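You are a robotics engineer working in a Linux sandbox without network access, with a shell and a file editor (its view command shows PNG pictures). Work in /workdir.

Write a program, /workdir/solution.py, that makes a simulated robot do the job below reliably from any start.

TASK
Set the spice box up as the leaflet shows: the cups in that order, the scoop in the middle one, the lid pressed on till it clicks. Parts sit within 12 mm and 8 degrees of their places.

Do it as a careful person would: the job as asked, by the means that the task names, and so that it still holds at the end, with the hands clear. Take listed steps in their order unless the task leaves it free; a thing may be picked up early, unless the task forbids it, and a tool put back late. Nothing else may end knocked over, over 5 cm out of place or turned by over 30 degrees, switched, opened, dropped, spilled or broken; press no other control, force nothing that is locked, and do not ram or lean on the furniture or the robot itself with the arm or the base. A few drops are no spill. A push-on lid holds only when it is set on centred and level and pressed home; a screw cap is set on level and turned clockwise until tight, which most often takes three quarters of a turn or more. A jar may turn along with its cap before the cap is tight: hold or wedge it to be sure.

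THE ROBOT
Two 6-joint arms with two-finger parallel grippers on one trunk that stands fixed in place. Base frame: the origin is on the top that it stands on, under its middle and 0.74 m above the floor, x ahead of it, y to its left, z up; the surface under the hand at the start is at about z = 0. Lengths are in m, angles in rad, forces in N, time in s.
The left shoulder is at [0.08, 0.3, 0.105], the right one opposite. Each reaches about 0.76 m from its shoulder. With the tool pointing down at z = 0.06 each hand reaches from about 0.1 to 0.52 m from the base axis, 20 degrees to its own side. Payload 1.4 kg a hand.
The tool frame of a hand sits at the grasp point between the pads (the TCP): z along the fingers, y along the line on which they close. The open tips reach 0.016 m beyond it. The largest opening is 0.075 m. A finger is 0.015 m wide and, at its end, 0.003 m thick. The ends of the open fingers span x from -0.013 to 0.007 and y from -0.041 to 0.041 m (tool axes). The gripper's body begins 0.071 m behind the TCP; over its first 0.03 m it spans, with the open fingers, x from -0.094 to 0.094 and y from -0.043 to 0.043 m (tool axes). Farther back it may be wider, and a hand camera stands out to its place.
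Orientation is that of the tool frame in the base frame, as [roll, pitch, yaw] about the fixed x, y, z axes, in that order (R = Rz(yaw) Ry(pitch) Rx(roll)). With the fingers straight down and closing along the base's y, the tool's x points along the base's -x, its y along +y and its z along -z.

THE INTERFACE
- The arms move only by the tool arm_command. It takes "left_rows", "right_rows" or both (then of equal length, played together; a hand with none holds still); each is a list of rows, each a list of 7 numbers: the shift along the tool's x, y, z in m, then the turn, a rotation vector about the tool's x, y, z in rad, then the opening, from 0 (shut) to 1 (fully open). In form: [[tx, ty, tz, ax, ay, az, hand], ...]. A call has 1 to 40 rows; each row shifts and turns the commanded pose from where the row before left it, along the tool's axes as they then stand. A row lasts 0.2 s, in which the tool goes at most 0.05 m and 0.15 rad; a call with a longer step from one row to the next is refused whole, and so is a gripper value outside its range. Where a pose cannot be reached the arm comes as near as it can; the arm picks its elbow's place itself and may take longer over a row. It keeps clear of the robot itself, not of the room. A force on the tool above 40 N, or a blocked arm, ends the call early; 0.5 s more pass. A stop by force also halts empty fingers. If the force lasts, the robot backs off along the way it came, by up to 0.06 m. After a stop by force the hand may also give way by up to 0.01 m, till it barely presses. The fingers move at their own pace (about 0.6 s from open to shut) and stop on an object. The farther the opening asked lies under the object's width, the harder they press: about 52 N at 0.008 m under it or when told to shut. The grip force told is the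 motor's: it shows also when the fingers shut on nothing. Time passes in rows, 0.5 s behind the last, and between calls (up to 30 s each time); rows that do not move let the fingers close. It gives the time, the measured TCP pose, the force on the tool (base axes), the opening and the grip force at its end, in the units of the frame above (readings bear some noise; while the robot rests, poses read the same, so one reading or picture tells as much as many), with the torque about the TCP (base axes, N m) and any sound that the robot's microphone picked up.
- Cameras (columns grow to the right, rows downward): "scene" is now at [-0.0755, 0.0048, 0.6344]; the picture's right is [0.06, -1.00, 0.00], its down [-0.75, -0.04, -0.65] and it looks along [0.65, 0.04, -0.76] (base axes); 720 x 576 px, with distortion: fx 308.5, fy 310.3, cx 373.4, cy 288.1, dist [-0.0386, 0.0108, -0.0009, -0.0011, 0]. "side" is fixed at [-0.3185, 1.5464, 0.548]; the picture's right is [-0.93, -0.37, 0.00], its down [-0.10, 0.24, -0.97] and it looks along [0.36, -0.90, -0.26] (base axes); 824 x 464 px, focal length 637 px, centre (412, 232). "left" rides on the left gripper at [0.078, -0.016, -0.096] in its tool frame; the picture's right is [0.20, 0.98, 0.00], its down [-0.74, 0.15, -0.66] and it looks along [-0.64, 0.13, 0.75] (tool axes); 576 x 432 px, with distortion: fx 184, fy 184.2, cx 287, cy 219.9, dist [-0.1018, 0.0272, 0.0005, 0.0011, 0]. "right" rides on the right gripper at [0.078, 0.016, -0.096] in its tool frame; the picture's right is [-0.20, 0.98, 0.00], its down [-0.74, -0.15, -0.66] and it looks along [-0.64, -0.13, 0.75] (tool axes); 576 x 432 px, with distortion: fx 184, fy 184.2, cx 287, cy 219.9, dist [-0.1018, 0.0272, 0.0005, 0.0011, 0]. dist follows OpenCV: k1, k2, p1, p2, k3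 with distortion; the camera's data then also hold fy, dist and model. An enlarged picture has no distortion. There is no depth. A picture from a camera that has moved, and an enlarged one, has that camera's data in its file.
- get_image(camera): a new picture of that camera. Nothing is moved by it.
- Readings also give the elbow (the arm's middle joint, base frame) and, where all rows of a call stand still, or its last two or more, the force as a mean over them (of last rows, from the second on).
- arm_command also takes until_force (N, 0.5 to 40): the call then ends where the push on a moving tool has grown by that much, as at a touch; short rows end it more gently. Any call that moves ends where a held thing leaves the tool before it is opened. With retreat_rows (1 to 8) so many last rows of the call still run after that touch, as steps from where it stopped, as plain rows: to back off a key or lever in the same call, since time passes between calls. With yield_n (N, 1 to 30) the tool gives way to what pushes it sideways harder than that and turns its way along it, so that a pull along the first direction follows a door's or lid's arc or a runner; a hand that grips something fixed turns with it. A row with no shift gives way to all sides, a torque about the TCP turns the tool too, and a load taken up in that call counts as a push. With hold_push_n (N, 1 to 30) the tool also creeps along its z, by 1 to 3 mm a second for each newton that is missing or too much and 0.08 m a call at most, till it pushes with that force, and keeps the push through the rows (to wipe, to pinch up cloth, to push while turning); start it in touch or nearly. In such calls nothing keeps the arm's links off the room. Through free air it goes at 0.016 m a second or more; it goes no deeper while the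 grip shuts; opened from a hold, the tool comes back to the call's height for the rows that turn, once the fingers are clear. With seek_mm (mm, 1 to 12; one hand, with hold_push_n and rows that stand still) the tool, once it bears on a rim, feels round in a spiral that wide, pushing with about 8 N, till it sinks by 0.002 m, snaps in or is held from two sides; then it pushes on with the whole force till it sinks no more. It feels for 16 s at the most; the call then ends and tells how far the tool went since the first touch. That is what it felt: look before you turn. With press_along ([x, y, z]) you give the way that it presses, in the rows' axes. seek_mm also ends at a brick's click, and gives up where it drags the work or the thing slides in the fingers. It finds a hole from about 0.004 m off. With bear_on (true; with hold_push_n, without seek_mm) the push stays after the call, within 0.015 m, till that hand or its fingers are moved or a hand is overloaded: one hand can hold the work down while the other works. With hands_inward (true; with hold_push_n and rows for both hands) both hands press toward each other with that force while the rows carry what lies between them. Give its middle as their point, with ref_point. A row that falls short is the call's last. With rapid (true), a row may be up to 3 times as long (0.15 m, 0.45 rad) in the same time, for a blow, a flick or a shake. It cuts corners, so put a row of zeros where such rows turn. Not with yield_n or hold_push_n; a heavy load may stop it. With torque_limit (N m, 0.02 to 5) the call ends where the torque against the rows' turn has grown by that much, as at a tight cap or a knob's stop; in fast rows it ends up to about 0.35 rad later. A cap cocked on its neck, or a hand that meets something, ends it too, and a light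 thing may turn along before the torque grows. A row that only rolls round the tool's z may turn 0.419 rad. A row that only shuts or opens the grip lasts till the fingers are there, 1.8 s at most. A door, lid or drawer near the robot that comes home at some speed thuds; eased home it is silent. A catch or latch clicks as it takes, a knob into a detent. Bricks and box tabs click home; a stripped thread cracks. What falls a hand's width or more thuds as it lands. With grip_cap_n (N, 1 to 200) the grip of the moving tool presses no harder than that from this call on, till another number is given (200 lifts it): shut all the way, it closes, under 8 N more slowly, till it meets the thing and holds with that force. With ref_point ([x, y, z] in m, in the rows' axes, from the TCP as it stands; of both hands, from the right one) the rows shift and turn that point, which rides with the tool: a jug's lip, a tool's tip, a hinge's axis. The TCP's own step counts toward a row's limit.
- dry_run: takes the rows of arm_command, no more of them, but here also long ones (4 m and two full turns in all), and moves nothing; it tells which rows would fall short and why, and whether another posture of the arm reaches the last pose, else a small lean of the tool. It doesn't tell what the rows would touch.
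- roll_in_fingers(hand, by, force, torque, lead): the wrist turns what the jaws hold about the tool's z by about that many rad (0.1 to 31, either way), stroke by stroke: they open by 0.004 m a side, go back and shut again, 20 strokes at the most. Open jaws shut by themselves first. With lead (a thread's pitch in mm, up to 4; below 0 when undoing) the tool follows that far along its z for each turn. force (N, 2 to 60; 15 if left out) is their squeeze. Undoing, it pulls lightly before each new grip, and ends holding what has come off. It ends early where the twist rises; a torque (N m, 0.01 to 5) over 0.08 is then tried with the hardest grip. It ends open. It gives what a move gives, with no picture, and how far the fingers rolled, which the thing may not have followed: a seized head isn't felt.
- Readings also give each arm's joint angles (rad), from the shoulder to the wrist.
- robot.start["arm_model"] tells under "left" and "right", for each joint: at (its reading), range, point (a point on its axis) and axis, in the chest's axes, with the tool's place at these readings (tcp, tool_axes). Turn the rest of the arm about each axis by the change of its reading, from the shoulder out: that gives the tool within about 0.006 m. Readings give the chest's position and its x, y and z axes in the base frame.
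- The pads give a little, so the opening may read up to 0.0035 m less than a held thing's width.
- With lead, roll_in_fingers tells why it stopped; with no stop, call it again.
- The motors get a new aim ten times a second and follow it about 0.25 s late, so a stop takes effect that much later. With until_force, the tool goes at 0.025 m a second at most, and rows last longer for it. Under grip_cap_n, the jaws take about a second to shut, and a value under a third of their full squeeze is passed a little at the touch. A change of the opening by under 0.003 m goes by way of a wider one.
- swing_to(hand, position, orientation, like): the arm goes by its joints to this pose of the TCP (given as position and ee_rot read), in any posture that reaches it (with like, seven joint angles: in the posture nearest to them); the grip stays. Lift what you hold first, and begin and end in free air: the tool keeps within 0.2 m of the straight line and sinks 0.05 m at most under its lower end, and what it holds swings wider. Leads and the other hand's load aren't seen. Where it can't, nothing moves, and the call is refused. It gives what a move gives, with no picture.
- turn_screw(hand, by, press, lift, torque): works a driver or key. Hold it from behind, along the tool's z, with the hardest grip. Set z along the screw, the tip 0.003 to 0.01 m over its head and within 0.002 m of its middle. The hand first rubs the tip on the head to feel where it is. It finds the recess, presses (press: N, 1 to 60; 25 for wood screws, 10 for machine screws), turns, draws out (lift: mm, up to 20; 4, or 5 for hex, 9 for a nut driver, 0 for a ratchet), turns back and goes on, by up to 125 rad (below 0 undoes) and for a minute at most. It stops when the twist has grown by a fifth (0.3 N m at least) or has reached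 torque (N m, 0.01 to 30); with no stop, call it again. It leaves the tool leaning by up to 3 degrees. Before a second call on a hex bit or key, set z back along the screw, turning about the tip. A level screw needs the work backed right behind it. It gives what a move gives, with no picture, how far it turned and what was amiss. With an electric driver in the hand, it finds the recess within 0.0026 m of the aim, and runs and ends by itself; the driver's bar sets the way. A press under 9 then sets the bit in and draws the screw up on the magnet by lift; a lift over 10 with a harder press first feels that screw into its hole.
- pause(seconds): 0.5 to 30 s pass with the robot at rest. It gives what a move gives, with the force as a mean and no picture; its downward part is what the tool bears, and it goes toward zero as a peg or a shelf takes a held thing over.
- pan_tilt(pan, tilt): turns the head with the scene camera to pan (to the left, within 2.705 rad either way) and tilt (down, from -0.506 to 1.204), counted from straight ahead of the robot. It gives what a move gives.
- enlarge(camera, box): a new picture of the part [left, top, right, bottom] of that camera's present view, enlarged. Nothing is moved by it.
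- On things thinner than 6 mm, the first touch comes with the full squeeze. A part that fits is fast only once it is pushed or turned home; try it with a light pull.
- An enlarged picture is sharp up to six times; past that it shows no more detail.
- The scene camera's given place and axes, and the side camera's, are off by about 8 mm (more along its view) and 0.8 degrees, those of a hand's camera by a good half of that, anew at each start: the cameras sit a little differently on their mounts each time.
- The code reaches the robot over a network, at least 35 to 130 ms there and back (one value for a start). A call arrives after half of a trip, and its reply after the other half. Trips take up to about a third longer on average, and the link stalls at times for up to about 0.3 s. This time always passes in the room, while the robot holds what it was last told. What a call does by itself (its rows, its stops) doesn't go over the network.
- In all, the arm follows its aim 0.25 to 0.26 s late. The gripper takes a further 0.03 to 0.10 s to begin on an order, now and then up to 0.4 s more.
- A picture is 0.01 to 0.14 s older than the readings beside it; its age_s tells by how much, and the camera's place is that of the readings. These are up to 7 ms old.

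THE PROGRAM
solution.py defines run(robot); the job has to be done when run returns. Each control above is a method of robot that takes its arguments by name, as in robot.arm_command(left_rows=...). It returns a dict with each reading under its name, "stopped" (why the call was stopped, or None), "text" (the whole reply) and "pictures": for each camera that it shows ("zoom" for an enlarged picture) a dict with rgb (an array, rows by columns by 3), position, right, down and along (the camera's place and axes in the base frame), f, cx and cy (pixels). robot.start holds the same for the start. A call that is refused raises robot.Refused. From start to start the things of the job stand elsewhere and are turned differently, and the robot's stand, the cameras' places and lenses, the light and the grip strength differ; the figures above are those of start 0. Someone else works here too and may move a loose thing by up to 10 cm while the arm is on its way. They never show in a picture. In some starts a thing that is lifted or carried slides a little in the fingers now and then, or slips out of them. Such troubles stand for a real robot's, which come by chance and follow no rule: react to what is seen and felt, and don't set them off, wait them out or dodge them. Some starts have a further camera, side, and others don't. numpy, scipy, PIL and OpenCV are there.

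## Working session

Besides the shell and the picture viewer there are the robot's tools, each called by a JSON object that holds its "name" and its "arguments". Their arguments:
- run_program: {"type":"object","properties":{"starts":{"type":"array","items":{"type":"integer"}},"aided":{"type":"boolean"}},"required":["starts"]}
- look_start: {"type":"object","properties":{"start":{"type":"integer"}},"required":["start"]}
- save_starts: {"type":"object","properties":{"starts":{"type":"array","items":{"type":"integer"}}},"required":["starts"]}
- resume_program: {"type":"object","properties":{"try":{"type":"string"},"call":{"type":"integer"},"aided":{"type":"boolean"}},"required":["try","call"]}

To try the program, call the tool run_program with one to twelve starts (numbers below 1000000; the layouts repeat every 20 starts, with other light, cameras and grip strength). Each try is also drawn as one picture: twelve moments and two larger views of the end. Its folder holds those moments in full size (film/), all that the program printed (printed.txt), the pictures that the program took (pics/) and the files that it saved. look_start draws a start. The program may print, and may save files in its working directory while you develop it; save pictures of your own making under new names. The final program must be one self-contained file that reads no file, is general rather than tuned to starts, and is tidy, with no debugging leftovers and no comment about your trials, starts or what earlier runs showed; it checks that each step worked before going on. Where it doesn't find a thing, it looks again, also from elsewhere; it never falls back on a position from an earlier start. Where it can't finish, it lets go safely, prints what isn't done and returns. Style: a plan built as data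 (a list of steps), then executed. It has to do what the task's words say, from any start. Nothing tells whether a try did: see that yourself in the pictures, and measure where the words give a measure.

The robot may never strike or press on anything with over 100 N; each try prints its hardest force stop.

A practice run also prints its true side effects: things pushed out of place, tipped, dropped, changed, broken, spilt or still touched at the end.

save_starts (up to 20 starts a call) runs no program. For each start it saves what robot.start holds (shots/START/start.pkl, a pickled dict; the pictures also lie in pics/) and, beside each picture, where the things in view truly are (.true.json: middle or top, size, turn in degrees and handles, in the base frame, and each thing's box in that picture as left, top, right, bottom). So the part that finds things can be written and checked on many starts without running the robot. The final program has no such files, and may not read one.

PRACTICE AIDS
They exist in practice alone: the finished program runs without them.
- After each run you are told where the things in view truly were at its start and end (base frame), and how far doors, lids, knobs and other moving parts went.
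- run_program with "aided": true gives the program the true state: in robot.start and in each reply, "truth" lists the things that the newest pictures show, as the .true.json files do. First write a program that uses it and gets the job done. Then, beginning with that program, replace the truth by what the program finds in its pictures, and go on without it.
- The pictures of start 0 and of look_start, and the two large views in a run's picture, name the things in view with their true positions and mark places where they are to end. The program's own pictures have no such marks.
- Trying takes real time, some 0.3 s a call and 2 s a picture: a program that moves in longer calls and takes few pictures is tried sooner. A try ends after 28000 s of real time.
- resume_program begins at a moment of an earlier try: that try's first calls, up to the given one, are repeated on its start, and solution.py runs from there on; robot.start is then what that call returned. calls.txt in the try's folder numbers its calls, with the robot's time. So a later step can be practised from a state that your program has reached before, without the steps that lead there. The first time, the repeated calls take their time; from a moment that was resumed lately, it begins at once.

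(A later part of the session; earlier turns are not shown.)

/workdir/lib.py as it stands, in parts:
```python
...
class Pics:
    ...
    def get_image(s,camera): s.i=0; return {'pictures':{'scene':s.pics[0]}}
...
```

```bash
cd /workdir && sed -n 258,300p src/f_work.py; cat src/g_run.py; cat src/d_plan.py
```

```text
        x, y, _ = self.leaflet.own(pose.centre)
        arms, obstacles = [arm for arm in self.arms if x < -0.025 or y * arm.foot[1] > 0], self.obstacles(name)
        return {grip: Site(pose, grip, grip.opening if taking else grip.width + 0.004, obstacles, self.leaflet, arms,
                           4 * self.spoilt.count(grip) if pose is self.poses.get(name) else 0, avoidable)
                for grip in grips or kind_of(name, pose).grips}

    def targets(self, name):
        return self.sites(name, self.known("tin").carrying(self.slot(name)), False, HANDLE_GRIPS if name == "scoop" else None)

    def rests(self, name, kind):
        """Poses in which a thing would stand on the bare table, those near the tin first."""
        obstacles = self.obstacles(name)
        room = 0.012 + (LID_RADIUS if kind is LID else kind.radius)
        spots = sorted(self.spots, key=lambda spot: radial(spot - self.known("tin").centre))
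        return [Solid(spot + (kind.height + TRAY_FLOOR / 2) * UP, turn(yaw * UP)) for spot in spots
                if all(radial(spot - top) > radius + room for top, radius, _ in obstacles)
                for yaw in (YAWS[::3] if kind is SCOOP else [0.0])]

    def plan_detour(self, name, kind, limit, first_leg):
        """The first leg's stance and the rest by way of which a thing comes to its place at the least cost."""
        targets, best = self.targets(name), None
        for rest in self.rests(name, kind):
            leg = first_leg(rest, limit)
            onward = leg and best_carry(targets, self.sites(name, rest, True, list(targets), True), min(WORST, limit - leg.cost))
            if onward:
                best, limit = (leg, rest), leg.cost + onward.cost - 0.2
        return best

    def plan_pickup(self, name):
        """How to take a thing: for its place if one arm can do that with ease, else for a rest on the way."""
        pose = self.known(name)
        if self.arms[0].from_posts(pose.centre) < 0.22:
            for arm in self.arms:
                self.park(arm)
        sources = self.sites(name, pose, True)
        best = best_carry(sources, self.targets(name)) if pose.slant < SLANTED else None
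        if not best or best.cost > 7:
            detour = self.plan_detour(name, kind_of(name, pose), best.cost - 4 if best else HOPELESS, lambda rest, limit:
                                      best_carry(sources, self.sites(name, rest, False, list(sources), True), limit))
            best = detour[0] if detour else best
        if not best:
            raise Trouble(f"no grip takes the {name} on its way")
        return best

# ---------------------------------------------------------------- the plan

Step = namedtuple("Step", "thing leave words")

PLAN = [Step(name, Bench.leave_cup, f"put the {name} cup in its place") for name in CUPS] + [
    Step("scoop", Bench.leave_scoop, "lay the scoop in the middle cup"),
    Step("lid", Bench.leave_lid, "press the lid on till it clicks")]
TRIES = 6


def open_steps(bench):
    return [] if bench.clicked else [step for step in PLAN if not bench.is_done(step.thing)]


def execute(bench):
    """Takes the first open step again and again; after a trouble it looks at everything anew."""
    setbacks, settled = Counter(), False
    while open_steps(bench) and max(setbacks.values(), default=0) < TRIES:
        step = open_steps(bench)[0]
        try:
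            if settled:
                bench.put(step.thing, step.leave)
            else:
                bench.take_bearings()
            settled = True
        except (Trouble, bench.robot.Refused, np.linalg.LinAlgError) as trouble:
            print(f"Trouble at '{step.words}': {trouble}.")
            log("TROUBLE", trouble)
            setbacks[step] += 1
            settled = False


def run(robot):
    bench = Bench(robot)
    execute(bench)
    for last in (bench.put_aside, bench.put_back, *(functools.partial(bench.park, arm) for arm in bench.arms)):
        try:
            last()
        except (Trouble, robot.Refused) as trouble:
            print(f"Trouble while clearing the hands: {trouble}.")
    missing = [step.words for step in open_steps(bench)]
    print("Not done: " + "; ".join(missing) + "." if missing else "The spice box is set up.")

# ---------------------------------------------------------------- choosing grips

# A way to hold a thing: the point of it that comes between the pads, and how far under that the fingertips go; the
# way that the hand faces, from the thing's x (None if it is round); where along the fingertips it is held; its width.
Grip = namedtuple("Grip", "cost point depth facing slide width opening")
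# A kind of thing: how to measure it, the share of its edges that must show, its size, and the ways to hold it.
Kind = namedtuple("Kind", "find least radius height squeeze grips")
# An upright cylinder that the hand must keep off; with a bore it is a wall.
Obstacle = namedtuple("Obstacle", "top radius bore", defaults=(0.0,))
# How a hand stands to take or leave a thing.
Stance = namedtuple("Stance", "cost arm grip tilt yaw")

CUP_GRIPS = [Grip(cost, (0, 0, 0), 0.012, None, slide, 0.055, opening)
             for cost, slide, opening in ((0, 0.004, 0.072), (0.6, 0, 0.072), (1.6, -0.004, 0.072), (2, 0.002, 0.061))]
CUP = Kind(find_cup, 0.5, CUP_RADIUS, CUP_HEIGHT, 10, CUP_GRIPS)
FALLEN = LYING, UPENDED = [Kind(find_fallen, 0.42, 0.045, 0.03, 10, [Grip(0, (0, 0, 0), depth, None, 0, 0.055, FULL_GAP)])
                           for depth in (0.009, -0.007)]
HANDLE_GRIPS = [Grip(cost, (x, 0, 0), 0.006, facing, 0, 0.0075, opening)
                for facing in (np.pi, 0) for cost, x, opening in ((0, 0.02, 0.016), (1, 0.022, 0.013))]
BOWL_GRIPS = [Grip(1 + 100 * abs(slide), (0, 0, 0), 0.006, facing, slide, 0.024, 0.032)
              for facing in np.radians([180, 0, 45, -45, 135, -135]) for slide in (0, -0.004, 0.004)]
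LENGTH_GRIPS = [Grip(1 + 100 * abs(slide), (0.01, 0, 0), 0.006, facing, slide, 0.044, 0.054)
                for facing in (np.pi / 2, -np.pi / 2) for slide in (0, -0.003, 0.004)]
EDGE_GRIPS = [Grip(0, (0.022, 0, 0), 0.006, facing, 0, HANDLE_THICK, 0.013) for facing in (np.pi, 0)]
IN_BOWL = [Grip(0, (0, 0, 0), 0.012, facing, 0.001, 0.0, 0.0) for facing in (np.pi, 0)]
SCOOP = Kind(find_scoop, 0.5, HANDLE_END, SCOOP_HEIGHT, 15, HANDLE_GRIPS + BOWL_GRIPS + LENGTH_GRIPS)
LID = Kind(find_knob, 0.5, KNOB, LID_HEIGHT, 50, [Grip(0, (0, 0, 0), 0.017, None, 0, 0.032, 0.055)])
KINDS = dict(dict.fromkeys(CUPS, CUP), scoop=SCOOP, lid=LID)

TILTS = sorted(np.radians([-30, -22, -15, -8, 0, 8, 14, 20, 25, 30, 35, 40, 45, 50, 55]), key=lambda tilt: abs(tilt - 0.33))
YAWS = np.radians(np.arange(-180, 180, 10))
COLLISION, WORST, HOPELESS = 12, 14, 70
# What it costs to let a thing go at a slant (rad): it drops upright, else onto its side, else onto its head.
UNRIGHTED = [0, 0.7, 1.05, 1.9, 2.3, np.pi], [0, 3, 25, 28, 50, 52]


def kind_of(name, pose):
    if name in CUPS and pose.slant > TOPPLED:
        return LYING if pose.slant < np.pi - TOPPLED else UPENDED
    return KINDS[name]


def finger_points(gap):
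    points = [[x, gap / 2 + max(0.003, 0.0014 + 0.16 * up, 0.4 * up - 0.006), FINGERTIP[2] - up]
              for up in (0, 0.003, 0.006, 0.009, 0.012, 0.016, 0.02, 0.026, 0.035, 0.05)
              for x in np.linspace(-0.007 - up, 0.007, 7)]
    return np.vstack([points, np.multiply(points, [1, -1, 1])])


def body_points(gap):
    """The corners of the hand's camera, of its body and of the fingers' roots."""
    rows = [(0.086, -0.089, 0.03), (0.099, -0.105, 0.03), (0.05, -0.11, 0.03), (0.007, -0.071, 0.05), (-0.094, -0.071, 0.05)]
    rows += [(x, -0.052, gap / 2 + 0.034) for x in (0.007, -0.025, -0.06, -0.09)]
    return np.array([[x, y, z] for x, z, half in rows for y in np.linspace(-half, half, 5)])


def clearance(points, obstacles):
    """The least distance of any of the points from the obstacles."""
    if not obstacles:
        return np.inf
    tops, radii, bores = map(np.array, zip(*obstacles))
    offsets = points[:, None] - tops
    out = radial(offsets)
    return np.maximum(np.maximum(out - radii, bores - out), offsets[..., 2]).min()


def grip_tip(grip):
    return FINGERTIP + [grip.slide, 0, 0]


def grip_point(pose, grip):
    return pose.at(np.array(grip.point)) - grip.depth * UP


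class Site:
    """A thing's pose at which a hand is to take or leave it with one grip.

    Only at a site that cannot be avoided does the hand go near the robot itself, if a dry run lets it.
    """

    def __init__(self, pose, grip, gap, obstacles, leaflet, arms, cost, avoidable):
        self.point, self.normal, self.grip, self.leaflet = grip_point(pose, grip), pose.normal, grip, leaflet
        self.gap, self.fingers, self.body = gap, finger_points(gap), body_points(gap)
        self.yaws = YAWS if grip.facing is None else [pose.yaw + grip.facing]
        self.obstacles = [obstacle for obstacle in obstacles if radial(obstacle.top - self.point) < obstacle.radius + 0.15]
        self.arms = [arm for arm in arms if radial(self.point - arm.foot) < 0.68]
        self.cost, self.avoidable, self.queues = cost, avoidable, {}
        if grip in BOWL_GRIPS:
            self.obstacles += [Obstacle(pose.at(np.array([x, 0, 0])), HANDLE_HALF - 0.002) for x in (0.016, 0.02, 0.024)]

    def twist(self, arm, place, axes):
        """What it costs that the wrist is rolled, and that the fingers close askew on the thing."""
        roll = abs(wrap(attitude_angles(axes)[0] - bearing(self.point - arm.foot)))
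        skew = self.grip.width * self.normal @ axes[:, 1] / (0.007 if self.grip.facing is None else 0.003)
        return 0.3 * roll ** 2 + (max(roll - 1.8, 0) / 0.08) ** 2 + skew ** 2

    def crowding(self, arm, place, axes):
        """What it costs that fingers and hand come near other things, or near the robot."""
        fingers, body = place + self.fingers @ axes.T, place + self.body @ axes.T
        beside = min(clearance(fingers, self.obstacles), from_leaflet(fingers, self.leaflet) - 0.003)
        room = min(clearance(body, self.obstacles), from_leaflet(body, self.leaflet) + 0.01, body[:, 2].min())
        return ((max(0.004 - beside, 0) / 0.002) ** 2 + COLLISION * np.clip(-beside / 0.001, 0, 1)
                + (max(0.022 - room, 0) / 0.006) ** 2 + (max(0.025 - arm.leeway(place, axes), 0) / 0.012) ** 2)

    def strain(self, arm, place, axes):
        """What it costs that the arm comes near the end of its reach."""
        out = heading(bearing(place - arm.foot))
        place, axes = arm.as_read(place + 0.008 * out, turn(0.05 * np.cross(UP, out)) @ axes)
        return sum((arm.chain.shortfall(place + rise * UP, axes) / allowed) ** 2 for rise, allowed in ((0, 0.02), (0.065, 0.04)))

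    def blocking(self, arm, place, axes):
        """What it costs that the robot's body leaves no room for the hand, or none to spare."""
        leeway = arm.leeway(*arm.as_read(place, axes))
        if leeway > 0.04:
            return 0.0
        if self.avoidable or leeway < -0.012:
            return np.inf
        nearer = place - 0.006 * heading(bearing(place - arm.foot)) - 0.006 * UP
        blocked = arm.blocked([place + 0.06 * UP, place + 0.03 * UP, place, nearer, nearer + 0.035 * UP], axes, self.gap)
        return np.inf if any(blocked[:3]) else 8.0 * any(blocked)

    def stance(self, arm, tilt, limit):
        """The least costly way for an arm to stand here with this tilt, if it costs less than limit."""
        costs = self.twist, self.crowding, self.strain, self.blocking
        queue = self.queues.setdefault((arm, tilt), [(self.cost, 0, yaw) for yaw in self.yaws])
        while arm in self.arms and queue[0][0] < limit:
            cost, stage, yaw = queue[0]
            if stage == len(costs):
                return Stance(cost, arm, self.grip, tilt, yaw)
            axes = attitude(yaw, tilt)
            cost += costs[stage](arm, self.point - axes @ grip_tip(self.grip), axes)
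            heapq.heapreplace(queue, (cost, stage + 1, yaw))
        return None

    def release(self, arm, tilt, normal, limit):
        """How to stand here with a load whose normal is given in tool axes.  One that is not level is tilted back."""
        slants = {after: np.arccos(np.clip(attitude(0, after)[2] @ normal, -1, 1)) for after in [tilt, *TILTS]}
        if slants[tilt] < LEANING:
            return self.stance(arm, tilt, limit)
        best = None
        for after in sorted(slants, key=slants.get):
            cost = np.interp(slants[after], *UNRIGHTED)
            stance = self.stance(arm, after, limit - cost)
            if stance:
                limit = cost + stance.cost
                best = stance._replace(cost=limit)
        return best


def best_carry(sources, targets, limit=WORST):
    """The best stance in which to take a thing, with the cost of the whole carry.

    Sources and targets map grips to sites.
    """
    best = None
    for tilt, grip in itertools.product(TILTS, [grip for grip in sources if grip in targets]):
        cost = grip.cost + ((tilt - 0.3) / 0.35) ** 2 + (max(tilt - 0.45, 0) / 0.11) ** 2
        for arm in sources[grip].arms:
            start = sources[grip].stance(arm, tilt, limit - cost)
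            normal = start and sources[grip].normal @ attitude(start.yaw, tilt)
            end = start and targets[grip].release(arm, tilt, normal, limit - cost - start.cost)
            if end:
                limit = cost + start.cost + end.cost
                best = start._replace(cost=limit)
    return best
```

```bash
cd /workdir && cat src/e_survey.py; cat src/a_head.py
```

```text
# ---------------------------------------------------------------- looking over the table

CELL = 0.001
TABLE = np.stack(np.meshgrid(np.arange(0.0, 0.7, CELL), np.arange(-0.76, 0.7, CELL), [0.0], indexing="ij"), -1)[:, :, 0]
TILES = [[left, top, left + 0.4, top + 0.4] for left in (0.0, 0.3, 0.6) for top in (0.2, 0.52)]


def from_above(views, images, z):
    """The images laid on a level plane; where several show a cell, the one that has it nearest its middle."""
    plan, best = None, np.zeros(TABLE.shape[:2])
    for view, image in zip(views, images):
        coarse = view.pixel(TABLE[::10, ::10] + [4.5 * CELL, 4.5 * CELL, z]).astype(np.float32)
        pixels = cv2.resize(coarse, None, fx=10, fy=10, interpolation=cv2.INTER_LINEAR)
        inset = np.minimum(pixels, view.size - 1 - pixels).min(-1)
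        part = sample(image, pixels)
        plan = np.zeros_like(part) if plan is None else plan
        plan[inset > best], best = part[inset > best], np.maximum(best, inset)
    return plan


def shifted(plan, vector):
    matrix = np.array([[1, 0, -vector[1] / CELL], [0, 1, -vector[0] / CELL]])
    return cv2.warpAffine(plan, matrix, plan.shape[1::-1], borderMode=cv2.BORDER_REPLICATE)


def ridges(plan, way):
    return plan - np.maximum(shifted(plan, 0.003 * way), shifted(plan, -0.003 * way))


def colour_steps(plan, way):
    return np.linalg.norm(shifted(plan, 0.0015 * way) - shifted(plan, -0.0015 * way), axis=2) / 2


def ring_scores(plan, radius, marks=ridges):
    """How well a ring of marks fits around each cell."""
    scores = np.zeros(plan.shape[:2], np.float32)
    for way in map(heading, np.arange(24) * np.pi / 24):
        line = blur(np.sqrt(np.clip(marks(plan, way), 0, 20)), 30 * radius)
        scores += shifted(line, radius * way) + shifted(line, -radius * way)
    return scores / 48


def spice_colour(view, top):
    """The colour of what a cup holds."""
    points = top + np.vstack([hoop(radius, -SPICE_DEPTH, 24)[0] for radius in (0.005, 0.01, 0.015, 0.02)])
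    in_sight = radial(passing(view.place, points, top[2]) - top) < 0.021
    return np.median(sample(view.image, view.pixel(points[in_sight])), 0)


def spot_scores(plan, inner, outer):
    """By how much each cell stands out from its surroundings on nearly all sides."""
    plan = blur(plan, inner / CELL)
    around = np.sort([shifted(plan, outer * heading(angle)) for angle in np.arange(8) * np.pi / 4], 0)
    return plan - around[-2]


def tray_tint(image):
    """How blue or teal a picture is."""
    return (image[..., 1:].mean(2) - image[..., 0]) / (image.max(2) + 12)


def colour_code(colour):
    red, green, blue = np.log(np.add(colour, 4.0))
    return np.array([red - green, blue - green, 0.35 * green])


class Survey:
    """One look over the table with the head's camera."""

    def __init__(self, robot, leaflet):
        self.robot = robot
        self.whole = View(robot.get_image(camera="scene")["pictures"]["scene"])
        self.tiles = [self.enlarge([int(value) for value in np.tile(self.whole.size, 2) * tile]) for tile in TILES]
        self.whiteness = self.plan(lambda image: image.min(2), TIN_HEIGHT - 0.004)
        self.leaflet = leaflet or self.find_leaflet()

    def enlarge(self, box):
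        return View(self.robot.enlarge(camera="scene", box=box)["pictures"]["zoom"])

    def zoom(self, centre, radius):
        return self.enlarge(box_around(self.whole, circle(centre, UP, radius)[0], 4))

    def tile(self, point):
        return max(self.tiles, key=lambda view: np.minimum(view.pixel(point), view.size - view.pixel(point)).min())

    def plan(self, measure, z):
        return from_above(self.tiles, [measure(view.image) for view in self.tiles], z)

    def best_cells(self, scores, z, apart, count):
        """The places of the highest peaks of a plan, but for those in the leaflet's drawings."""
        tops = (scores == cv2.dilate(scores, np.ones((15, 15)))) & (scores > 0)
        points = TABLE[tops] + z * UP
        points = points[peaks(points, scores[tops], apart, 4 * count)] if tops.any() else []
        return list(filter(self.is_open, points))[:count]

    def is_open(self, point):
        """Whether a point lies clear of the leaflet, and the leaflet leaves the view of it free."""
        return not self.leaflet or from_leaflet(np.linspace(point, self.whole.place, 100), self.leaflet) > point[2] / 2

    def cup_rim(self, point):
        """The rim at a point, from a closer look if there is a doubt."""
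        found = find_ring(self.tile(point), Solid(point), CUP_RIM, 0.003, 0.0, 0.01, trust=0.003)
        if 0.35 < found.seen < 0.9:
            view = self.zoom(point, CUP_RIM + 0.02)
            level, leaning = (find_ring(view, Solid(point), CUP_RIM, search, 0.0, slant, trust=trust)
                              for search, slant, trust in ((0.003, 0.01, 0.003), (0.008, 0.3, 0.01)))
            found = leaning if leaning.seen > max(level.seen + 0.15, 0.75) else level
        found = self.lowered(found, point[2])
        return found if found.slant > LEVEL else found.upright()

    def cup_outline(self, point):
        """The rim at a point, from the outline of the whole cup."""
        view, half = self.tile(point), CUP_HEIGHT / 2 * UP
        detector, starts = Edges(view.image, 2.0), [Solid(point - half + [x, 0, 0]) for x in ticks(0.004, 0.002)]
        body = max((fit_solid(view, detector, cup_edges, start, [0.003] * 3 + [0.01, 0.01, 1e-6], (2, 1)) for start in starts),
                   key=lambda fit: fit.seen)
        return self.lowered(Solid(body.centre + half, seen=body.seen + 0.06), point[2])

    def lowered(self, found, z):
        """A pose moved along the line of sight to the height that it is known to have."""
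        return found._replace(centre=passing(self.whole.place, found.centre[None], z)[0])

    def tin(self, lid):
        """The tin, by its bright rim and its outline.  Where the lid lies, more of them must show."""
        fits = []
        for point in self.best_cells(ring_scores(self.whiteness, TIN_RIM), TIN_HEIGHT, 0.03, 3):
            view = self.tile(point)
            rim = find_ring(view, Solid(point), TIN_RIM, 0.016, 0.0, 0.01, trust=0.003).upright()
            body = fit_solid(view, Edges(view.image, 2.0), tin_edges, rim, [0.003] * 3 + [0.01, 0.01, 1e-6], (2, 1))
            doubt = 0.15 if lid and radial(lid.centre - rim.centre) < 0.06 else 0.0
            fits.append(self.lowered(rim, TIN_HEIGHT)._replace(seen=(rim.seen + body.seen) / 2 - doubt))
        log("  survey tin", np.array([fit.seen for fit in fits]))
        return {"tin": fit for fit in sorted(fits, key=lambda fit: fit.seen) if fit.seen > 0.45}

    def find_leaflet(self):
        """The middle of the white board's foot; its x points back, the way it leans."""
        side, rise = np.array([0, LEAFLET_HALF, 0]), 0.12 * np.array([np.tan(LEAFLET_LEAN), 0, 1])
        points, tangents = joined([stroke(rise - side, -side, 12), stroke(-side, side, 30), stroke(side, side + rise, 12)])
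        whiteness = 60 * np.log(self.whole.image.min(2) + 30)
        cells, trials = TABLE[400:650:5, 300:1100:5].reshape(-1, 3), []
        for yaw in ticks(0.16, 0.02):
            axes = turn(yaw * UP)
            pixels = self.whole.pixel(cells[:, None] + points @ axes.T)
            normals = self.whole.outline(cells.mean(0) + points @ axes.T, tangents @ axes.T)[1]
            scores = np.sqrt(np.clip(Steps(whiteness, 4)(pixels, normals) / 25, 0, 1)).mean(1)
            trials.append(Solid(cells[np.argmax(scores)], axes, scores.max()))
        best = max(trials, key=lambda trial: trial.seen)
        return best if best.seen > 0.6 else None

    def cups(self, names, dull):
        """The cups that show, told apart by their colours.  Those with a dull rim show by their outline."""
        z, scores = CUP_HEIGHT + TRAY_FLOOR / 2, ring_scores(self.whiteness, CUP_RIM)
        if dull:
            scores += ring_scores(self.plan(np.asarray, z), CUP_WALL, colour_steps)
        points = self.best_cells(scores, z, 0.045, 15 if dull else 10)
        rims = [rim for rim in map(self.cup_outline if dull else self.cup_rim, points) if rim.seen > 0.62]
        costs = np.array([[length(colour_code(spice_colour(self.whole, rim.centre)) - colour_code(COLOURS[name]))
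                           + 0.6 * (1 - rim.seen) for rim in rims] + [0.5] * len(names) for name in names])
        log("  survey cups", np.array([r.seen for r in rims]), np.array([costs[i, j] for i, j in zip(*linear_sum_assignment(costs))]))
        return {names[i]: rims[j] for i, j in zip(*linear_sum_assignment(costs)) if j < len(rims)}

    def fallen_cups(self, first):
        """What looks like a cup on its side or on its head, where the table has changed since the first look."""
        now, before = (from_above([view], [np.log(view.image + 20)], CUP_RADIUS) for view in (self.whole, first.whole))
        change = blur(np.minimum(np.abs(blur(now - before, 1.5)).mean(2), 0.2), 0.016 / CELL) * (TABLE[..., 0] > 0.07)
        fits = [find_fallen(self.zoom(point, 0.08), Solid(point), 0.03, np.pi)
                for point in self.best_cells(change * (change > 0.08), CUP_RADIUS, 0.03, 20)]
        log("  survey fallen", *["%.2f %s t%.0f" % (f.seen, np.round(f.centre, 3), np.degrees(f.slant)) for f in sorted(fits, key=lambda fit: -fit.seen)[:4]])
        return [self.lowered(fit, CUP_RADIUS) for fit in sorted(fits, key=lambda fit: -fit.seen)
                if fit.seen > 0.58 and abs(fit.centre[2] - CUP_RADIUS) < 0.04]

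    def lid(self):
        z = TRAY_FLOOR + LID_HEIGHT
        darkness = self.plan(lambda image: -np.log(image.max(2) + 10), z - 0.011)
        fits = [find_knob(self.tile(point), Solid(point), 0.025, 0.02)
                for point in self.best_cells(spot_scores(darkness, 0.006, 0.04), z, 0.04, 14)]
        for fit in sorted(fits, key=lambda fit: -fit.seen)[:3]:
            found = find_knob(self.zoom(fit.centre, 0.05), self.lowered(fit, z), 0.01, 0.05)
            log("  survey lid", fit.seen, found.seen, found.centre)
            if found.seen > 0.68 and abs(found.centre[2] - z) < 0.07:
                return {"lid": self.lowered(found, z).upright()}
        return {}

    def scoop(self, cups):
        z = SCOOP_HEIGHT + TRAY_FLOOR / 2
        scores = spot_scores(self.plan(goldness, z), 0.005, 0.03)
        points = [point for point in self.best_cells(scores * (scores > 0.3), z, 0.04, 8)
                  if all(radial(passing(self.whole.place, point[None], cup[2]) - cup)[0] > CUP_RADIUS for cup in cups)]
        for point in points[:4]:
            found = find_scoop(self.zoom(point, 0.05), Solid(point), 0.02, 1.3)
            log("  survey scoop", found.seen, found.centre)
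            if found.seen > 0.72 and abs(found.centre[2] - z) < 0.04 and found.normal @ unit(self.whole.place - point) > 0.25:
                return {"scoop": self.lowered(found, z)}
        return {}

    def tray_rim(self, point):
        """Points along the top of a tray's rim, where it passes near a point."""
        away = radial(TABLE - point)
        tint = blur(self.plan(tray_tint, 0.008), 1) * (away < 0.075)
        patches = cv2.findContours(np.uint8(tint > max(0.25, 0.65 * tint.max())), cv2.RETR_EXTERNAL, cv2.CHAIN_APPROX_SIMPLE)
        patches = [patch for patch in patches[0] if cv2.contourArea(patch) * CELL ** 2 > 0.0002]
        tray = np.zeros(away.shape, np.uint8)
        if patches:
            cv2.fillConvexPoly(tray, cv2.convexHull(np.vstack(patches)), 1)
        inset = cv2.distanceTransform(tray, cv2.DIST_L2, 5) * CELL
        return TABLE[(np.abs(inset - TRAY_RIM / 2) < CELL / 2) & (away < 0.055)][::2] + TRAY_HEIGHT * UP

    def bare_spots(self):
        """Places with nothing but the table top or a tray's floor around them."""
        colours = from_above([self.whole], [self.whole.image], 0.0)
        plan = np.log(colours + 10)
        hues = blur(plan - plan.mean(2, keepdims=True), 3)
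        inside = (np.abs(TABLE[..., 0] - 0.28) < 0.16) & (np.abs(TABLE[..., 1]) < 0.36)
        edges = np.abs(blur(plan, 1.5) - blur(plan, 5)).mean(2) > 0.03
        table = np.linalg.norm(hues - np.median(hues[:250][inside[:250]], 0), axis=2) < 0.12
        tray = blur(tray_tint(colours), 3) > 0.25
        room = cv2.distanceTransform(np.uint8(~edges & (table | tray)), cv2.DIST_L2, 5) * CELL * inside
        points, room = TABLE[::10, ::10].reshape(-1, 3), room[::10, ::10].ravel()
        return [points[i] for i in peaks(points, np.where(room > 0.045, room, -np.inf), 0.045, 40)]
"""Sets up the spice box as its leaflet shows: seven cups, the scoop, the lid.

The head camera finds the things.  Every grip and every placing is then steered
with the hand's camera, which measures the rims of cups and tin against the
fingertips, so that the errors of the arm's own readings drop out.
"""
import functools
import heapq
import itertools
import re
from collections import Counter, namedtuple

import cv2
import numpy as np
from scipy.optimize import linear_sum_assignment
from scipy.spatial.transform import Rotation

UP = np.array([0.0, 0.0, 1.0])
FINGERS_DOWN = np.diag([-1.0, 1.0, -1.0])

# The ring of cups as the leaflet shows it from above: clockwise from the far side.
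MIDDLE = "turmeric"
RING = ["chilli", "coconut", "mustard", "pink salt", "cardamom", "cumin"]
CUPS = [MIDDLE] + RING

# How the spices look (red, green, blue).
COLOURS = {"turmeric": (155, 107, 31), "chilli": (120, 38, 39), "coconut": (184, 177, 172), "mustard": (30, 32, 42),
           "pink salt": (160, 108, 118), "cardamom": (84, 112, 65), "cumin": (85, 66, 50)}

# The things (m).  A rim's radius is that of the middle of its top face.
RIM_WIDTH = 0.0015
CUP_RIM, CUP_RADIUS, CUP_WALL, CUP_FOOT, CUP_HEIGHT, SPICE_DEPTH = 0.02725, 0.0278, 0.0268, 0.0264, 0.042, 0.013
TIN_RIM, TIN_INSIDE, TIN_HEIGHT, TIN_FLOOR = 0.0904, 0.0895, 0.05, 0.004
BOWL, BOWL_WALL, BOWL_TAPER, BOWL_DEPTH, BOWL_FOOT, SCOOP_HEIGHT = 0.012, 0.00105, 0.0005, 0.0075, 0.0081, 0.012
HANDLE_END, HANDLE_HALF, HANDLE_THICK, HANDLE_BEVEL = 0.0319, 0.0039, 0.0025, 0.00085
KNOB, KNOB_BEVEL, KNOB_HEAD, KNOB_NECK, KNOB_HEIGHT = 0.0159, 0.002, 0.0158, 0.0116, 0.0252
LID_RADIUS, LID_HEIGHT, LID_PROUD = 0.096, 0.037, 0.028
TRAY_FLOOR, TRAY_HEIGHT, TRAY_RIM = 0.004, 0.012, 0.006
RING_RADIUS = 0.0587
LEAFLET_HALF, LEAFLET_HEIGHT, LEAFLET_LEAN = 0.21, 0.265, 0.49

# The hand (m, rad, N).
FULL_GAP = 0.075
FINGERTIP = np.array([0.0, 0.0, 0.016])
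CARRY_HEIGHT = 0.12
OPEN_GROUND = 0.44
RUN_UP = np.array([0.018, 0.014, 0.014, 0.03, 0.03, 0.03])
SETTLING_ROWS = 3
LEVEL, SLANTED, LEANING, TOPPLED, TIPPING = 0.1, 0.17, 0.25, 0.8, 0.92
TOUCH, PRESS = 12, 28


class Trouble(Exception):
    """A step did not work out."""


# ---------------------------------------------------------------- geometry

def turn(vector):
    return cv2.Rodrigues(np.asarray(vector, float))[0]


def turn_vector(matrix):
    return Rotation.from_matrix(matrix).as_rotvec()


def unit(vector):
    vector = np.asarray(vector, float)
    return vector / np.maximum(np.linalg.norm(vector, axis=-1, keepdims=True), 1e-12)


def length(vector):
    return float(np.linalg.norm(vector))


def wrap(angle):
    return (angle + np.pi) % (2 * np.pi) - np.pi


def heading(angle):
    return np.array([np.cos(angle), np.sin(angle), 0.0])


def bearing(vector):
    return float(np.arctan2(vector[1], vector[0]))


def at_height(point, z):
    return np.array([point[0], point[1], z])


def proper(matrix):
    u, _, vt = np.linalg.svd(matrix)
    return u @ vt


def align(a, b):
    """The least turn that takes direction a to direction b."""
    a, b = unit(a), unit(b)
    axis = np.cross(a, b)
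    return turn(unit(axis) * np.arctan2(length(axis), a @ b))


def attitude(yaw, tilt, lean=0.0):
    """Tool axes: facing along yaw, the fingers tilted ahead about the line on which they close."""
    return turn([0, 0, yaw]) @ turn([0, -tilt, 0]) @ turn([lean, 0, 0]) @ FINGERS_DOWN


def attitude_angles(axes):
    yaw, pitch, lean = Rotation.from_matrix(axes @ FINGERS_DOWN).as_euler("ZYX")
    return yaw, -pitch, lean


def circle(centre, normal, radius, count=96):
    """Points of a circle and its tangents there."""
    a = unit(np.cross([0, 1, 0], normal))
    b = np.cross(unit(normal), a)
    t = np.arange(count)[:, None] * 2 * np.pi / count
    return centre + radius * (np.cos(t) * a + np.sin(t) * b), np.cos(t) * b - np.sin(t) * a


def from_leaflet(points, leaflet):
    """How far points keep from the leaflet's board and from the room behind it."""
    x, y, z = leaflet.own(points).T
    before = z * np.sin(LEAFLET_LEAN) - x * np.cos(LEAFLET_LEAN)
    return np.maximum.reduce([before, np.abs(y) - LEAFLET_HALF, z - LEAFLET_HEIGHT]).min()


class Solid(namedtuple("Solid", "centre axes seen", defaults=(np.eye(3), 0.0))):
    """A thing's pose: the middle of its top and its axes, with the share of its edges that a picture showed."""

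    @property
    def normal(self):
        return self.axes[:, 2]

    @property
    def yaw(self):
        return bearing(self.axes[:, 0])

    @property
    def slant(self):
        return float(np.arccos(min(self.axes[2, 2], 1.0)))

    def at(self, point):
        return self.centre + point @ self.axes.T

    def own(self, point):
        return (point - self.centre) @ self.axes

    def carrying(self, other):
        """A pose that is given in this one's axes, in the axes that this one is given in."""
        return Solid(self.at(other.centre), self.axes @ other.axes, other.seen)

    def relative(self, other):
        return Solid(self.own(other.centre), self.axes.T @ other.axes, other.seen)

    def upright(self):
        return self._replace(axes=turn(self.yaw * UP))


def fitted_frame(own, seen, z):
    """The level pose at a height that lays points given in its own axes best on where they are seen."""
    a, b = own - own.mean(0), seen - seen.mean(0)
    axes = turn(np.arctan2(np.cross(a, b)[:, 2].sum(), (a * b)[:, :2].sum() + 1e-4) * UP)
    return Solid(at_height(seen.mean(0) - axes @ own.mean(0), z), axes)
```

```bash
cd /workdir && ls runs/042_start135 | head; ls runs/042_start135/pics | tail -5; sed -n 262,296p runs/042_start135/calls.txt | cut -c1-260; echo; cat runs/042_start135/printed.txt; cat src/dev.py src/x_resume.py build.sh final.sh
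```

```text
calls.txt
film
film.png
pics
printed.txt
solution.py
439_zoom.png
440_zoom.json
440_zoom.png
451_zoom.json
451_zoom.png
262 491.8 s arm_command
263 491.8 s enlarge
264 494.7 s arm_command
265 494.7 s enlarge
266 496.6 s arm_command
267 496.6 s enlarge
268 497.5 s arm_command
269 499.7 s arm_command
270 501.7 s arm_command
271 501.7 s enlarge
272 504.0 s arm_command
273 509.0 s arm_command
274 509.1 s enlarge
275 512.4 s enlarge
276 515.7 s arm_command
277 515.8 s enlarge
278 516.0 s enlarge
279 517.9 s arm_command
280 518.0 s enlarge
281 518.2 s enlarge
282 521.6 s arm_command
283 523.1 s arm_command
284 524.4 s arm_command
285 530.0 s arm_command
286 532.1 s arm_command
287 534.3 s arm_command
288 534.3 s enlarge
289 538.9 s arm_command
290 547.5 s arm_command
291 552.2 s arm_command
292 552.3 s get_image
293 552.3 s enlarge
294 552.4 s enlarge
295 552.4 s enlarge
296 552.5 s enlarge

Trouble at 'put the coconut cup in its place': the right arm was stopped as it rose: stopped in row 8 (right hand): the held thing left the tool; the commanded pose is now the measured one.
Trouble at 'put the cardamom cup in its place': the left arm was stopped as it rose: stopped in row 8 (left hand): the held thing left the tool; the commanded pose is now the measured one.
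Trouble at 'put the cumin cup in its place': the cumin is not in its place.
The spice box is set up.

import pickle as _pickle, time as _time
np.set_printoptions(precision=2, suppress=True, linewidth=200)
_LOG = []
_OUT = open('log.txt', 'w')
_STATE = {"truth": {}, "n": 0, "t": 0}
def log(*a):
    print("[%d %.0fs]" % (_STATE["n"], _STATE["t"]), *[(np.round(x, 3) if isinstance(x, (np.ndarray, float)) else x) for x in a], flush=True, file=_OUT)
class Spy:
    def __init__(s, robot):
        s.r = robot; s.start = robot.start; s.Refused = robot.Refused
        _STATE["truth"] = {t["name"]: t for t in robot.start.get("truth", [])}
        _LOG.append(("start", {}, s.slim(robot.start)))
    def slim(s, r):
        r = dict(r)
        r["pictures"] = {c: dict(p, rgb=None) for c, p in r.get("pictures", {}).items()}
        return r
    def __getattr__(s, name):
        def call(**kw):
            _STATE["n"] += 1
            r = getattr(s.r, name)(**kw)
            _STATE["t"] = r.get("t", _STATE["t"])
            for t in r.get("truth", []): _STATE["truth"][t["name"]] = t
            _LOG.append((name, kw, s.slim(r)))
            if r.get("stopped"): log("STOPPED", r["stopped"])
            for k in r:
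                if "sound" in k or "hear" in k: log("SOUND", k, r[k])
            return r
        return call
def truth(name):
    return _STATE["truth"].get(name)
def dev_save():
    _pickle.dump(_LOG, open("log.pkl", "wb")); _pickle.dump(_POSES, open("poses.pkl", "wb"))
_NAMES = {"turmeric": "turmeric cup", "chilli": "red chilli cup", "coconut": "coconut cup", "mustard": "mustard seed cup", "pink salt": "pink salt cup",
          "cardamom": "cardamom cup", "cumin": "cumin cup", "tin": "round spice tin", "lid": "spice tin lid", "scoop": "spice scoop"}
def true_top(name):
    t = truth(_NAMES[name])
    return at_height(t["centre"], t["foot_top_z"][1])
_POSES = {}
_enlarge = Arm.enlarge
def _spy_enlarge(self, box):
    picture = _enlarge(self, box)
    _POSES[_STATE["n"]] = (self.tool[:2], self.eye)
    return picture
Arm.enlarge = _spy_enlarge
def true_pose(name):
    t = truth(_NAMES[name])
    if not t: return None
    c = np.array(t["centre"]); h = {"tin": .05, "lid": .037, "scoop": .012}.get(name, .042)
    return c + h / 2 * UP - (0.01 * heading(np.radians(t["yaw"])) if name == "scoop" else 0), t["yaw"], t["tilt"]
def off_truth(name, pose):
    t = true_pose(name)
    if t and name in CUPS and t[2] > 50: t = (t[0] - .021 * UP, *t[1:])
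    return "" if not t else "%s" % np.round((pose.centre - t[0]) * 1000).astype(int) + (" y%.0f/%.0f" % (np.degrees(pose.yaw), t[1]) if name == "scoop" else "") + (" t%.0f/%.0f" % (np.degrees(pose.slant), t[2]) if t[2] > 1 else "")
def in_tin(name):
    t = true_pose(name)
    return "" if not t else "%s tilt %d%s" % (np.round((t[0] - true_pose("tin")[0]) * 1000).astype(int), t[2], " yaw %d" % t[1] if name == "scoop" else "")
_run = run
_init = Bench.__init__
_SPEC = open("/workdir/resume_start.txt").read().split()
def _resumed(self, robot):
    _init(self, robot)
    now = robot.pause(seconds=0.5)
    self.head = tuple(now["head pan, tilt"])
    for arm in self.arms:
        arm.note(now); arm.aim = arm.read_pose; arm.opening = min(1.0, arm.gap / FULL_GAP)
    import sys; sys.path.insert(0, "/workdir")
    from load import load
    L, p = load("/workdir/runs/" + _SPEC[0])
    k = [i for i, e in enumerate(L) if e[0] == "get_image" and e[1].get("camera") == "scene"][0]
    self.first_look = Survey.__new__(Survey); self.first_look.whole = View(p[k])
Bench.__init__ = _resumed
def run(robot):
    global PLAN
    if len(_SPEC) > 1: PLAN = PLAN[:int(_SPEC[1])]
    robot = Spy(robot)
    import sys; sys.path.insert(0, "/workdir")
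    from load import load
    first = load("/workdir/runs/" + _SPEC[0])[0][0][2]
    robot.start = first
    _LOG[0] = ("start", {}, robot.slim(first))
    try:
        _run(robot)
        robot.get_image(camera="scene")
        log("END", *["%s %s" % (n[:4], in_tin(n)) for n in KINDS])
    finally:
        dev_save()
#!/bin/bash
cd /workdir; cat src/[a-h]_*.py src/dev.py src/${1:-x_probe}.py > solution.py
#!/bin/bash
cd /workdir; cat src/[a-h]_*.py | grep -v '^ *log(' > solution.py
```

```bash
cd /workdir && sed -n 250,298p runs/042_start132/calls.txt | cut -c1-260; cat runs/042_start132/printed.txt; cat pl.py pv.py
```

```text
250 472.1 s arm_command
251 472.2 s enlarge
252 473.1 s arm_command
253 475.3 s arm_command
254 477.5 s arm_command
255 477.6 s enlarge
256 479.9 s arm_command
257 484.4 s arm_command
258 484.4 s enlarge
259 487.1 s enlarge
260 490.4 s arm_command
261 490.5 s enlarge
262 490.7 s enlarge
263 492.6 s arm_command
264 492.7 s enlarge
265 492.9 s enlarge
266 495.9 s arm_command
267 497.1 s arm_command
268 499.1 s arm_command
269 501.3 s arm_command
270 501.4 s enlarge
271 504.4 s enlarge
272 507.7 s arm_command
273 507.8 s enlarge
274 508.0 s enlarge
275 510.0 s arm_command
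276 510.1 s enlarge
277 510.3 s enlarge
278 513.2 s arm_command
279 514.4 s arm_command
280 516.4 s arm_command
281 518.6 s arm_command
282 518.7 s enlarge
283 521.2 s enlarge
284 524.5 s arm_command
285 524.6 s enlarge
286 524.8 s enlarge
287 526.8 s arm_command
288 526.9 s enlarge
289 527.0 s enlarge
290 530.5 s arm_command
291 531.9 s arm_command
292 532.7 s arm_command
293 534.9 s arm_command
294 537.1 s arm_command
295 537.2 s enlarge
296 549.3 s arm_command
297 552.7 s arm_command
298 552.7 s get_image
Trouble at 'put the coconut cup in its place': the hand's camera does not find the coconut where it was.
The spice box is set up.
import sys,glob,os,json
d=sys.argv[1]
calls=[l.split() for l in open(d+'/calls.txt') if l[0].isdigit()]
files=sorted((f for f in glob.glob(d+'/pics/*.png') if not os.path.basename(f).startswith('000_')),key=lambda f:int(os.path.basename(f).split('_')[0]))
k=0
for c in calls:
    s=''
    if c[3] in('enlarge','get_image'):
        f=files[k]; k+=1; j=json.load(open(f[:-3]+'json')); s=os.path.basename(f)[:-4]+' '+str([round(x,3) for x in j['position']])
    if float(sys.argv[2])<=float(c[1])<=float(sys.argv[3]) and c[3]!='dry_run' and '0.63' not in s[-8:]: print(c[0],c[1],c[3][:4],s)
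import cv2,numpy as np,sys,glob,os
d=sys.argv[1]; ims=[]
for k in sys.argv[2:]:
    f=glob.glob(f'{d}/pics/{int(k):03d}_*.png')[0] if k.isdigit() else glob.glob(f'{d}/film/*_{k}.png')[0]
    im=cv2.resize(cv2.imread(f),(576,432)); cv2.putText(im,k,(5,25),0,.8,(0,255,255),2); ims.append(im)
while len(ims)%3: ims.append(0*ims[0])
cv2.imwrite('/tmp/a.png',np.vstack([np.hstack(ims[i:i+3]) for i in range(0,len(ims),3)]))
```

```bash
cd /workdir && cat > probe_release.py <<'EOF'
import numpy as np
from scipy.spatial.transform import Rotation
np.set_printoptions(precision=1, suppress=True, linewidth=200)
def run(robot):
    out = open("log.txt", "w")
    def show(tag, r):
        p = robot.get_image(camera="scene")
        T = {t["name"]: t for t in p.get("truth", [])}
        print(tag, "t", r.get("t"), "pos", np.array(r["left_position"]) * 1000, "rot", np.degrees(r["left_ee_rot"]), "F", r["left_ft_force"], "gap", r["left_grip_width"], r["left_gripper_force"], r.get("stopped"), r.get("heard"), file=out)
        for n in T:
            if any(k in n for k in ("round", "cumin", "chilli", "cardamom", "turmeric")):
                print("     ", n[:9], np.array(T[n]["centre"]) * 1000, "tilt", T[n]["tilt"], "yaw", T[n]["yaw"], file=out)
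        out.flush()
    r = robot.start
    print(r.get("text"), file=out)
    show("start", r)
    robot.get_image(camera="left")
    opening = (r["left_grip_width"] + 0.006) / 0.075
    r = robot.arm_command(left_rows=[[0, 0, 0, 0, 0, 0, opening]])
    print(r.get("text"), file=out)
    show("opened", r)
    robot.get_image(camera="left")
    R = Rotation.from_euler("xyz", r["left_ee_rot"]).as_matrix()
    for k in range(4):
        r = robot.arm_command(left_rows=[[*map(float, R.T @ [0, 0, 0.015]), 0, 0, 0, opening]])
        show("rise %d" % k, r)
EOF
cp probe_release.py solution.py
```

```text
(no output)
```

{"name": "resume_program", "arguments": {"try": "042_start135", "call": 284, "aided": true}}

```text
start 135: the program ran to its end; ended at 533 s after 13 calls; force stops 0; side effects: cup turmeric is still touched; cup cumin is still touched; spice tin is still touched; picture: runs/043_start135/film.png
truly, at the start (base frame, m): round spice tin middle [0.363, -0.127, 0.025], turned 8.0 degrees; turmeric cup middle [0.191, -0.005, 0.021], turned 140.0 degrees; red chilli cup middle [0.383, 0.077, 0.025], turned 59.0 degrees; coconut cup middle [0.324, 0.343, 0.021], turned -55.0 degrees; mustard seed cup middle [0.29, 0.118, 0.025], turned 63.0 degrees; pink salt cup middle [0.43, 0.328, 0.021], turned -89.0 degrees; cardamom cup middle [0.166, 0.088, 0.021], turned 33.0 degrees; cumin cup middle [0.605, 0.124, 0.021], turned 168.0 degrees; spice scoop middle [0.264, -0.602, 0.006], turned -65.0 degrees; spice tin lid middle [0.364, -0.371, 0.023], turned -91.0 degrees; teal tray middle [0.345, -0.4, 0.006], turned -91.0 degrees; blue tray middle [0.369, 0.135, 0.006], turned -90.0 degrees; leaflet middle [0.63, -0.17, 0.133], turned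 -93.0 degrees
truly, at the end (base frame, m): round spice tin middle [0.352, -0.104, 0.047], turned 2.0 degrees; turmeric cup middle [0.35, -0.108, 0.052], turned 93.0 degrees; red chilli cup middle [0.407, -0.114, 0.052], turned 13.0 degrees; coconut cup middle [0.374, -0.16, 0.037], turned -86.0 degrees; mustard seed cup middle [0.318, -0.152, 0.032], turned 39.0 degrees; pink salt cup middle [0.291, -0.101, 0.039], turned -118.0 degrees; cardamom cup middle [0.327, -0.052, 0.055], turned 28.0 degrees; cumin cup middle [0.385, -0.063, 0.061], turned 152.0 degrees; spice scoop middle [0.264, -0.602, 0.006], turned -65.0 degrees; spice tin lid middle [0.364, -0.371, 0.023], turned -91.0 degrees; blue tray middle [0.369, 0.135, 0.006], turned -90.0 degrees; leaflet middle [0.63, -0.17, 0.133], turned -93.0 degrees; teal tray middle [0.345, -0.4, 0.006], turned -91.0 degrees
```

```bash
cd /workdir && cp final_v1.py solution.py; cat runs/043*/log.txt | cut -c1-900
```

```text
t: 524.4
left_position: [0.3884, -0.081, 0.0587]
left_ee_rot: [-3.135, 0.684, 2.637]
left_ft_force: [-2.3, -0.1, 2.4]
left_mean force: [-2.23, 0.26, 1.99]
left_torque: [0.05, -0.05, 0.03]
left_grip_width: 0.0556
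left_gripper_force: 13.1
left_joint angles: [0.915, 0.503, 0.0, 1.555, 0.44, 1.819, 0.325]
left_elbow: [0.1508, 0.1824, 0.3337]
right_position: [-0.2579, -0.5958, 0.1824]
right_ee_rot: [-3.135, 0.569, 0.735]
right_ft_force: [0.0, 0.0, 0.6]
right_mean force: [0.18, 0.23, 0.13]
right_torque: [0.01, 0.0, -0.01]
right_grip_width: 0.0616
right_gripper_force: 0.2
right_joint angles: [-2.388, 0.286, 0.0, 1.325, 0.962, 1.59, 0.017]
right_elbow: [-0.0096, -0.3662, 0.3566]
left joints allow a turn about the tool's z of: [2.443, -1.745]
chest position: [0.0001, -0.0001, 0.1051]
chest axes: [[1.0, 0.0, 0.0], [0.0, 1.0, 0.0], [0.0, 0.0, 1.0]]
head pan, tilt: [-0.197, 0.976]
start t 524.4 pos [388.4 -81.   58.7] rot [-179.6   39.2  151.1] F [-2.3, -0.1, 2.4] gap 0.0556 13.1 None None
      round spi [ 363. -126.   25.] tilt 0 yaw 8.0
      turmeric  [ 358. -129.   25.] tilt 0 yaw 100.0
      red chill [ 417. -130.   25.] tilt 0 yaw 19.0
      cardamom  [334. -75.  25.] tilt 0 yaw 34.0
      cumin cup [393. -80.  27.] tilt 2 yaw 157.0
t: 530.1
left_position: [0.3885, -0.0813, 0.0588]
left_ee_rot: [-3.133, 0.684, 2.639]
left_ft_force: [-0.9, -0.3, 3.1]
left_mean force: [-1.51, -0.94, 3.0]
left_torque: [0.13, -0.05, 0.17]
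left_grip_width: 0.0572
left_gripper_force: 0.1
left_joint angles: [0.913, 0.504, 0.0, 1.555, 0.438, 1.817, 0.325]
left_elbow: [0.1508, 0.1824, 0.3337]
right_position: [-0.2578, -0.5958, 0.1824]
right_ee_rot: [-3.135, 0.569, 0.735]
right_ft_force: [0.1, 0.3, 0.0]
right_mean force: [-0.08, -0.07, -0.04]
right_torque: [0.01, 0.03, -0.02]
right_grip_width: 0.0616
right_gripper_force: 0.0
right_joint angles: [-2.388, 0.286, 0.0, 1.325, 0.962, 1.59, 0.017]
right_elbow: [-0.0096, -0.3662, 0.3566]
left joints allow a turn about the tool's z of: [2.443, -1.745]
chest position: [0.0001, -0.0001, 0.1051]
chest axes: [[1.0, 0.0, 0.0], [0.0, 1.0, 0.0], [0.0, 0.0, 1.0]]
head pan, tilt: [-0.197, 0.976]
opened t 530.1 pos [388.5 -81.3  58.8] rot [-179.5   39.2  151.2] F [-0.9, -0.3, 3.1] gap 0.0572 0.1 None None
      round spi [ 363. -126.   25.] tilt 0 yaw 8.0
      turmeric  [ 357. -130.   25.] tilt 0 yaw 98.0
      red chill [ 418. -130.   25.] tilt 0 yaw 19.0
      cardamom  [334. -75.  25.] tilt 0 yaw 33.0
      cumin cup [393. -80.  25.] tilt 0 yaw 156.0
rise 0 t 530.9 pos [384.3 -75.1  63.6] rot [179.7  37.2 150.9] F [-1.8, 1.1, -5.7] gap 0.0573 0.0 None None
      round spi [ 359. -119.   27.] tilt 1 yaw 8.0
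      turmeric  [ 353. -122.   27.] tilt 2 yaw 99.0
      red chill [ 414. -123.   27.] tilt 1 yaw 19.0
      cardamom  [330. -68.  28.] tilt 1 yaw 33.0
      cumin cup [388. -73.  28.] tilt 1 yaw 156.0
rise 1 t 531.7 pos [383.  -76.   76.5] rot [-180.    36.9  151.2] F [-0.2, -1.5, -4.5] gap 0.0577 0.2 None None
      round spi [ 357. -116.   33.] tilt 5 yaw 7.0
      turmeric  [ 354. -119.   35.] tilt 12 yaw 97.0
      red chill [ 412. -122.   35.] tilt 5 yaw 17.0
      cardamom  [330. -65.  36.] tilt 5 yaw 32.0
      cumin cup [388. -71.  38.] tilt 5 yaw 155.0
rise 2 t 532.5 pos [380.2 -74.2  89. ] rot [179.7  35.9 151.1] F [-0.2, 0.6, -6.4] gap 0.0589 0.0 None None
      round spi [ 352. -108.   39.] tilt 10 yaw 3.0
      turmeric  [ 350. -112.   44.] tilt 22 yaw 91.0
      red chill [ 406. -118.   42.] tilt 10 yaw 14.0
      cardamom  [327. -56.  45.] tilt 10 yaw 29.0
      cumin cup [385. -66.  48.] tilt 10 yaw 152.0
rise 3 t 533.3 pos [379.2 -73.1 102.8] rot [179.1  35.3 150.5] F [-1.8, 1.5, -5.9] gap 0.0596 0.1 None None
      round spi [ 352. -104.   46.] tilt 15 yaw 2.0
      turmeric  [ 351. -108.   52.] tilt 26 yaw 93.0
      red chill [ 407. -114.   51.] tilt 15 yaw 13.0
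      cardamom  [327. -52.  55.] tilt 15 yaw 28.0
      cumin cup [385. -63.  61.] tilt 16 yaw 152.0
```

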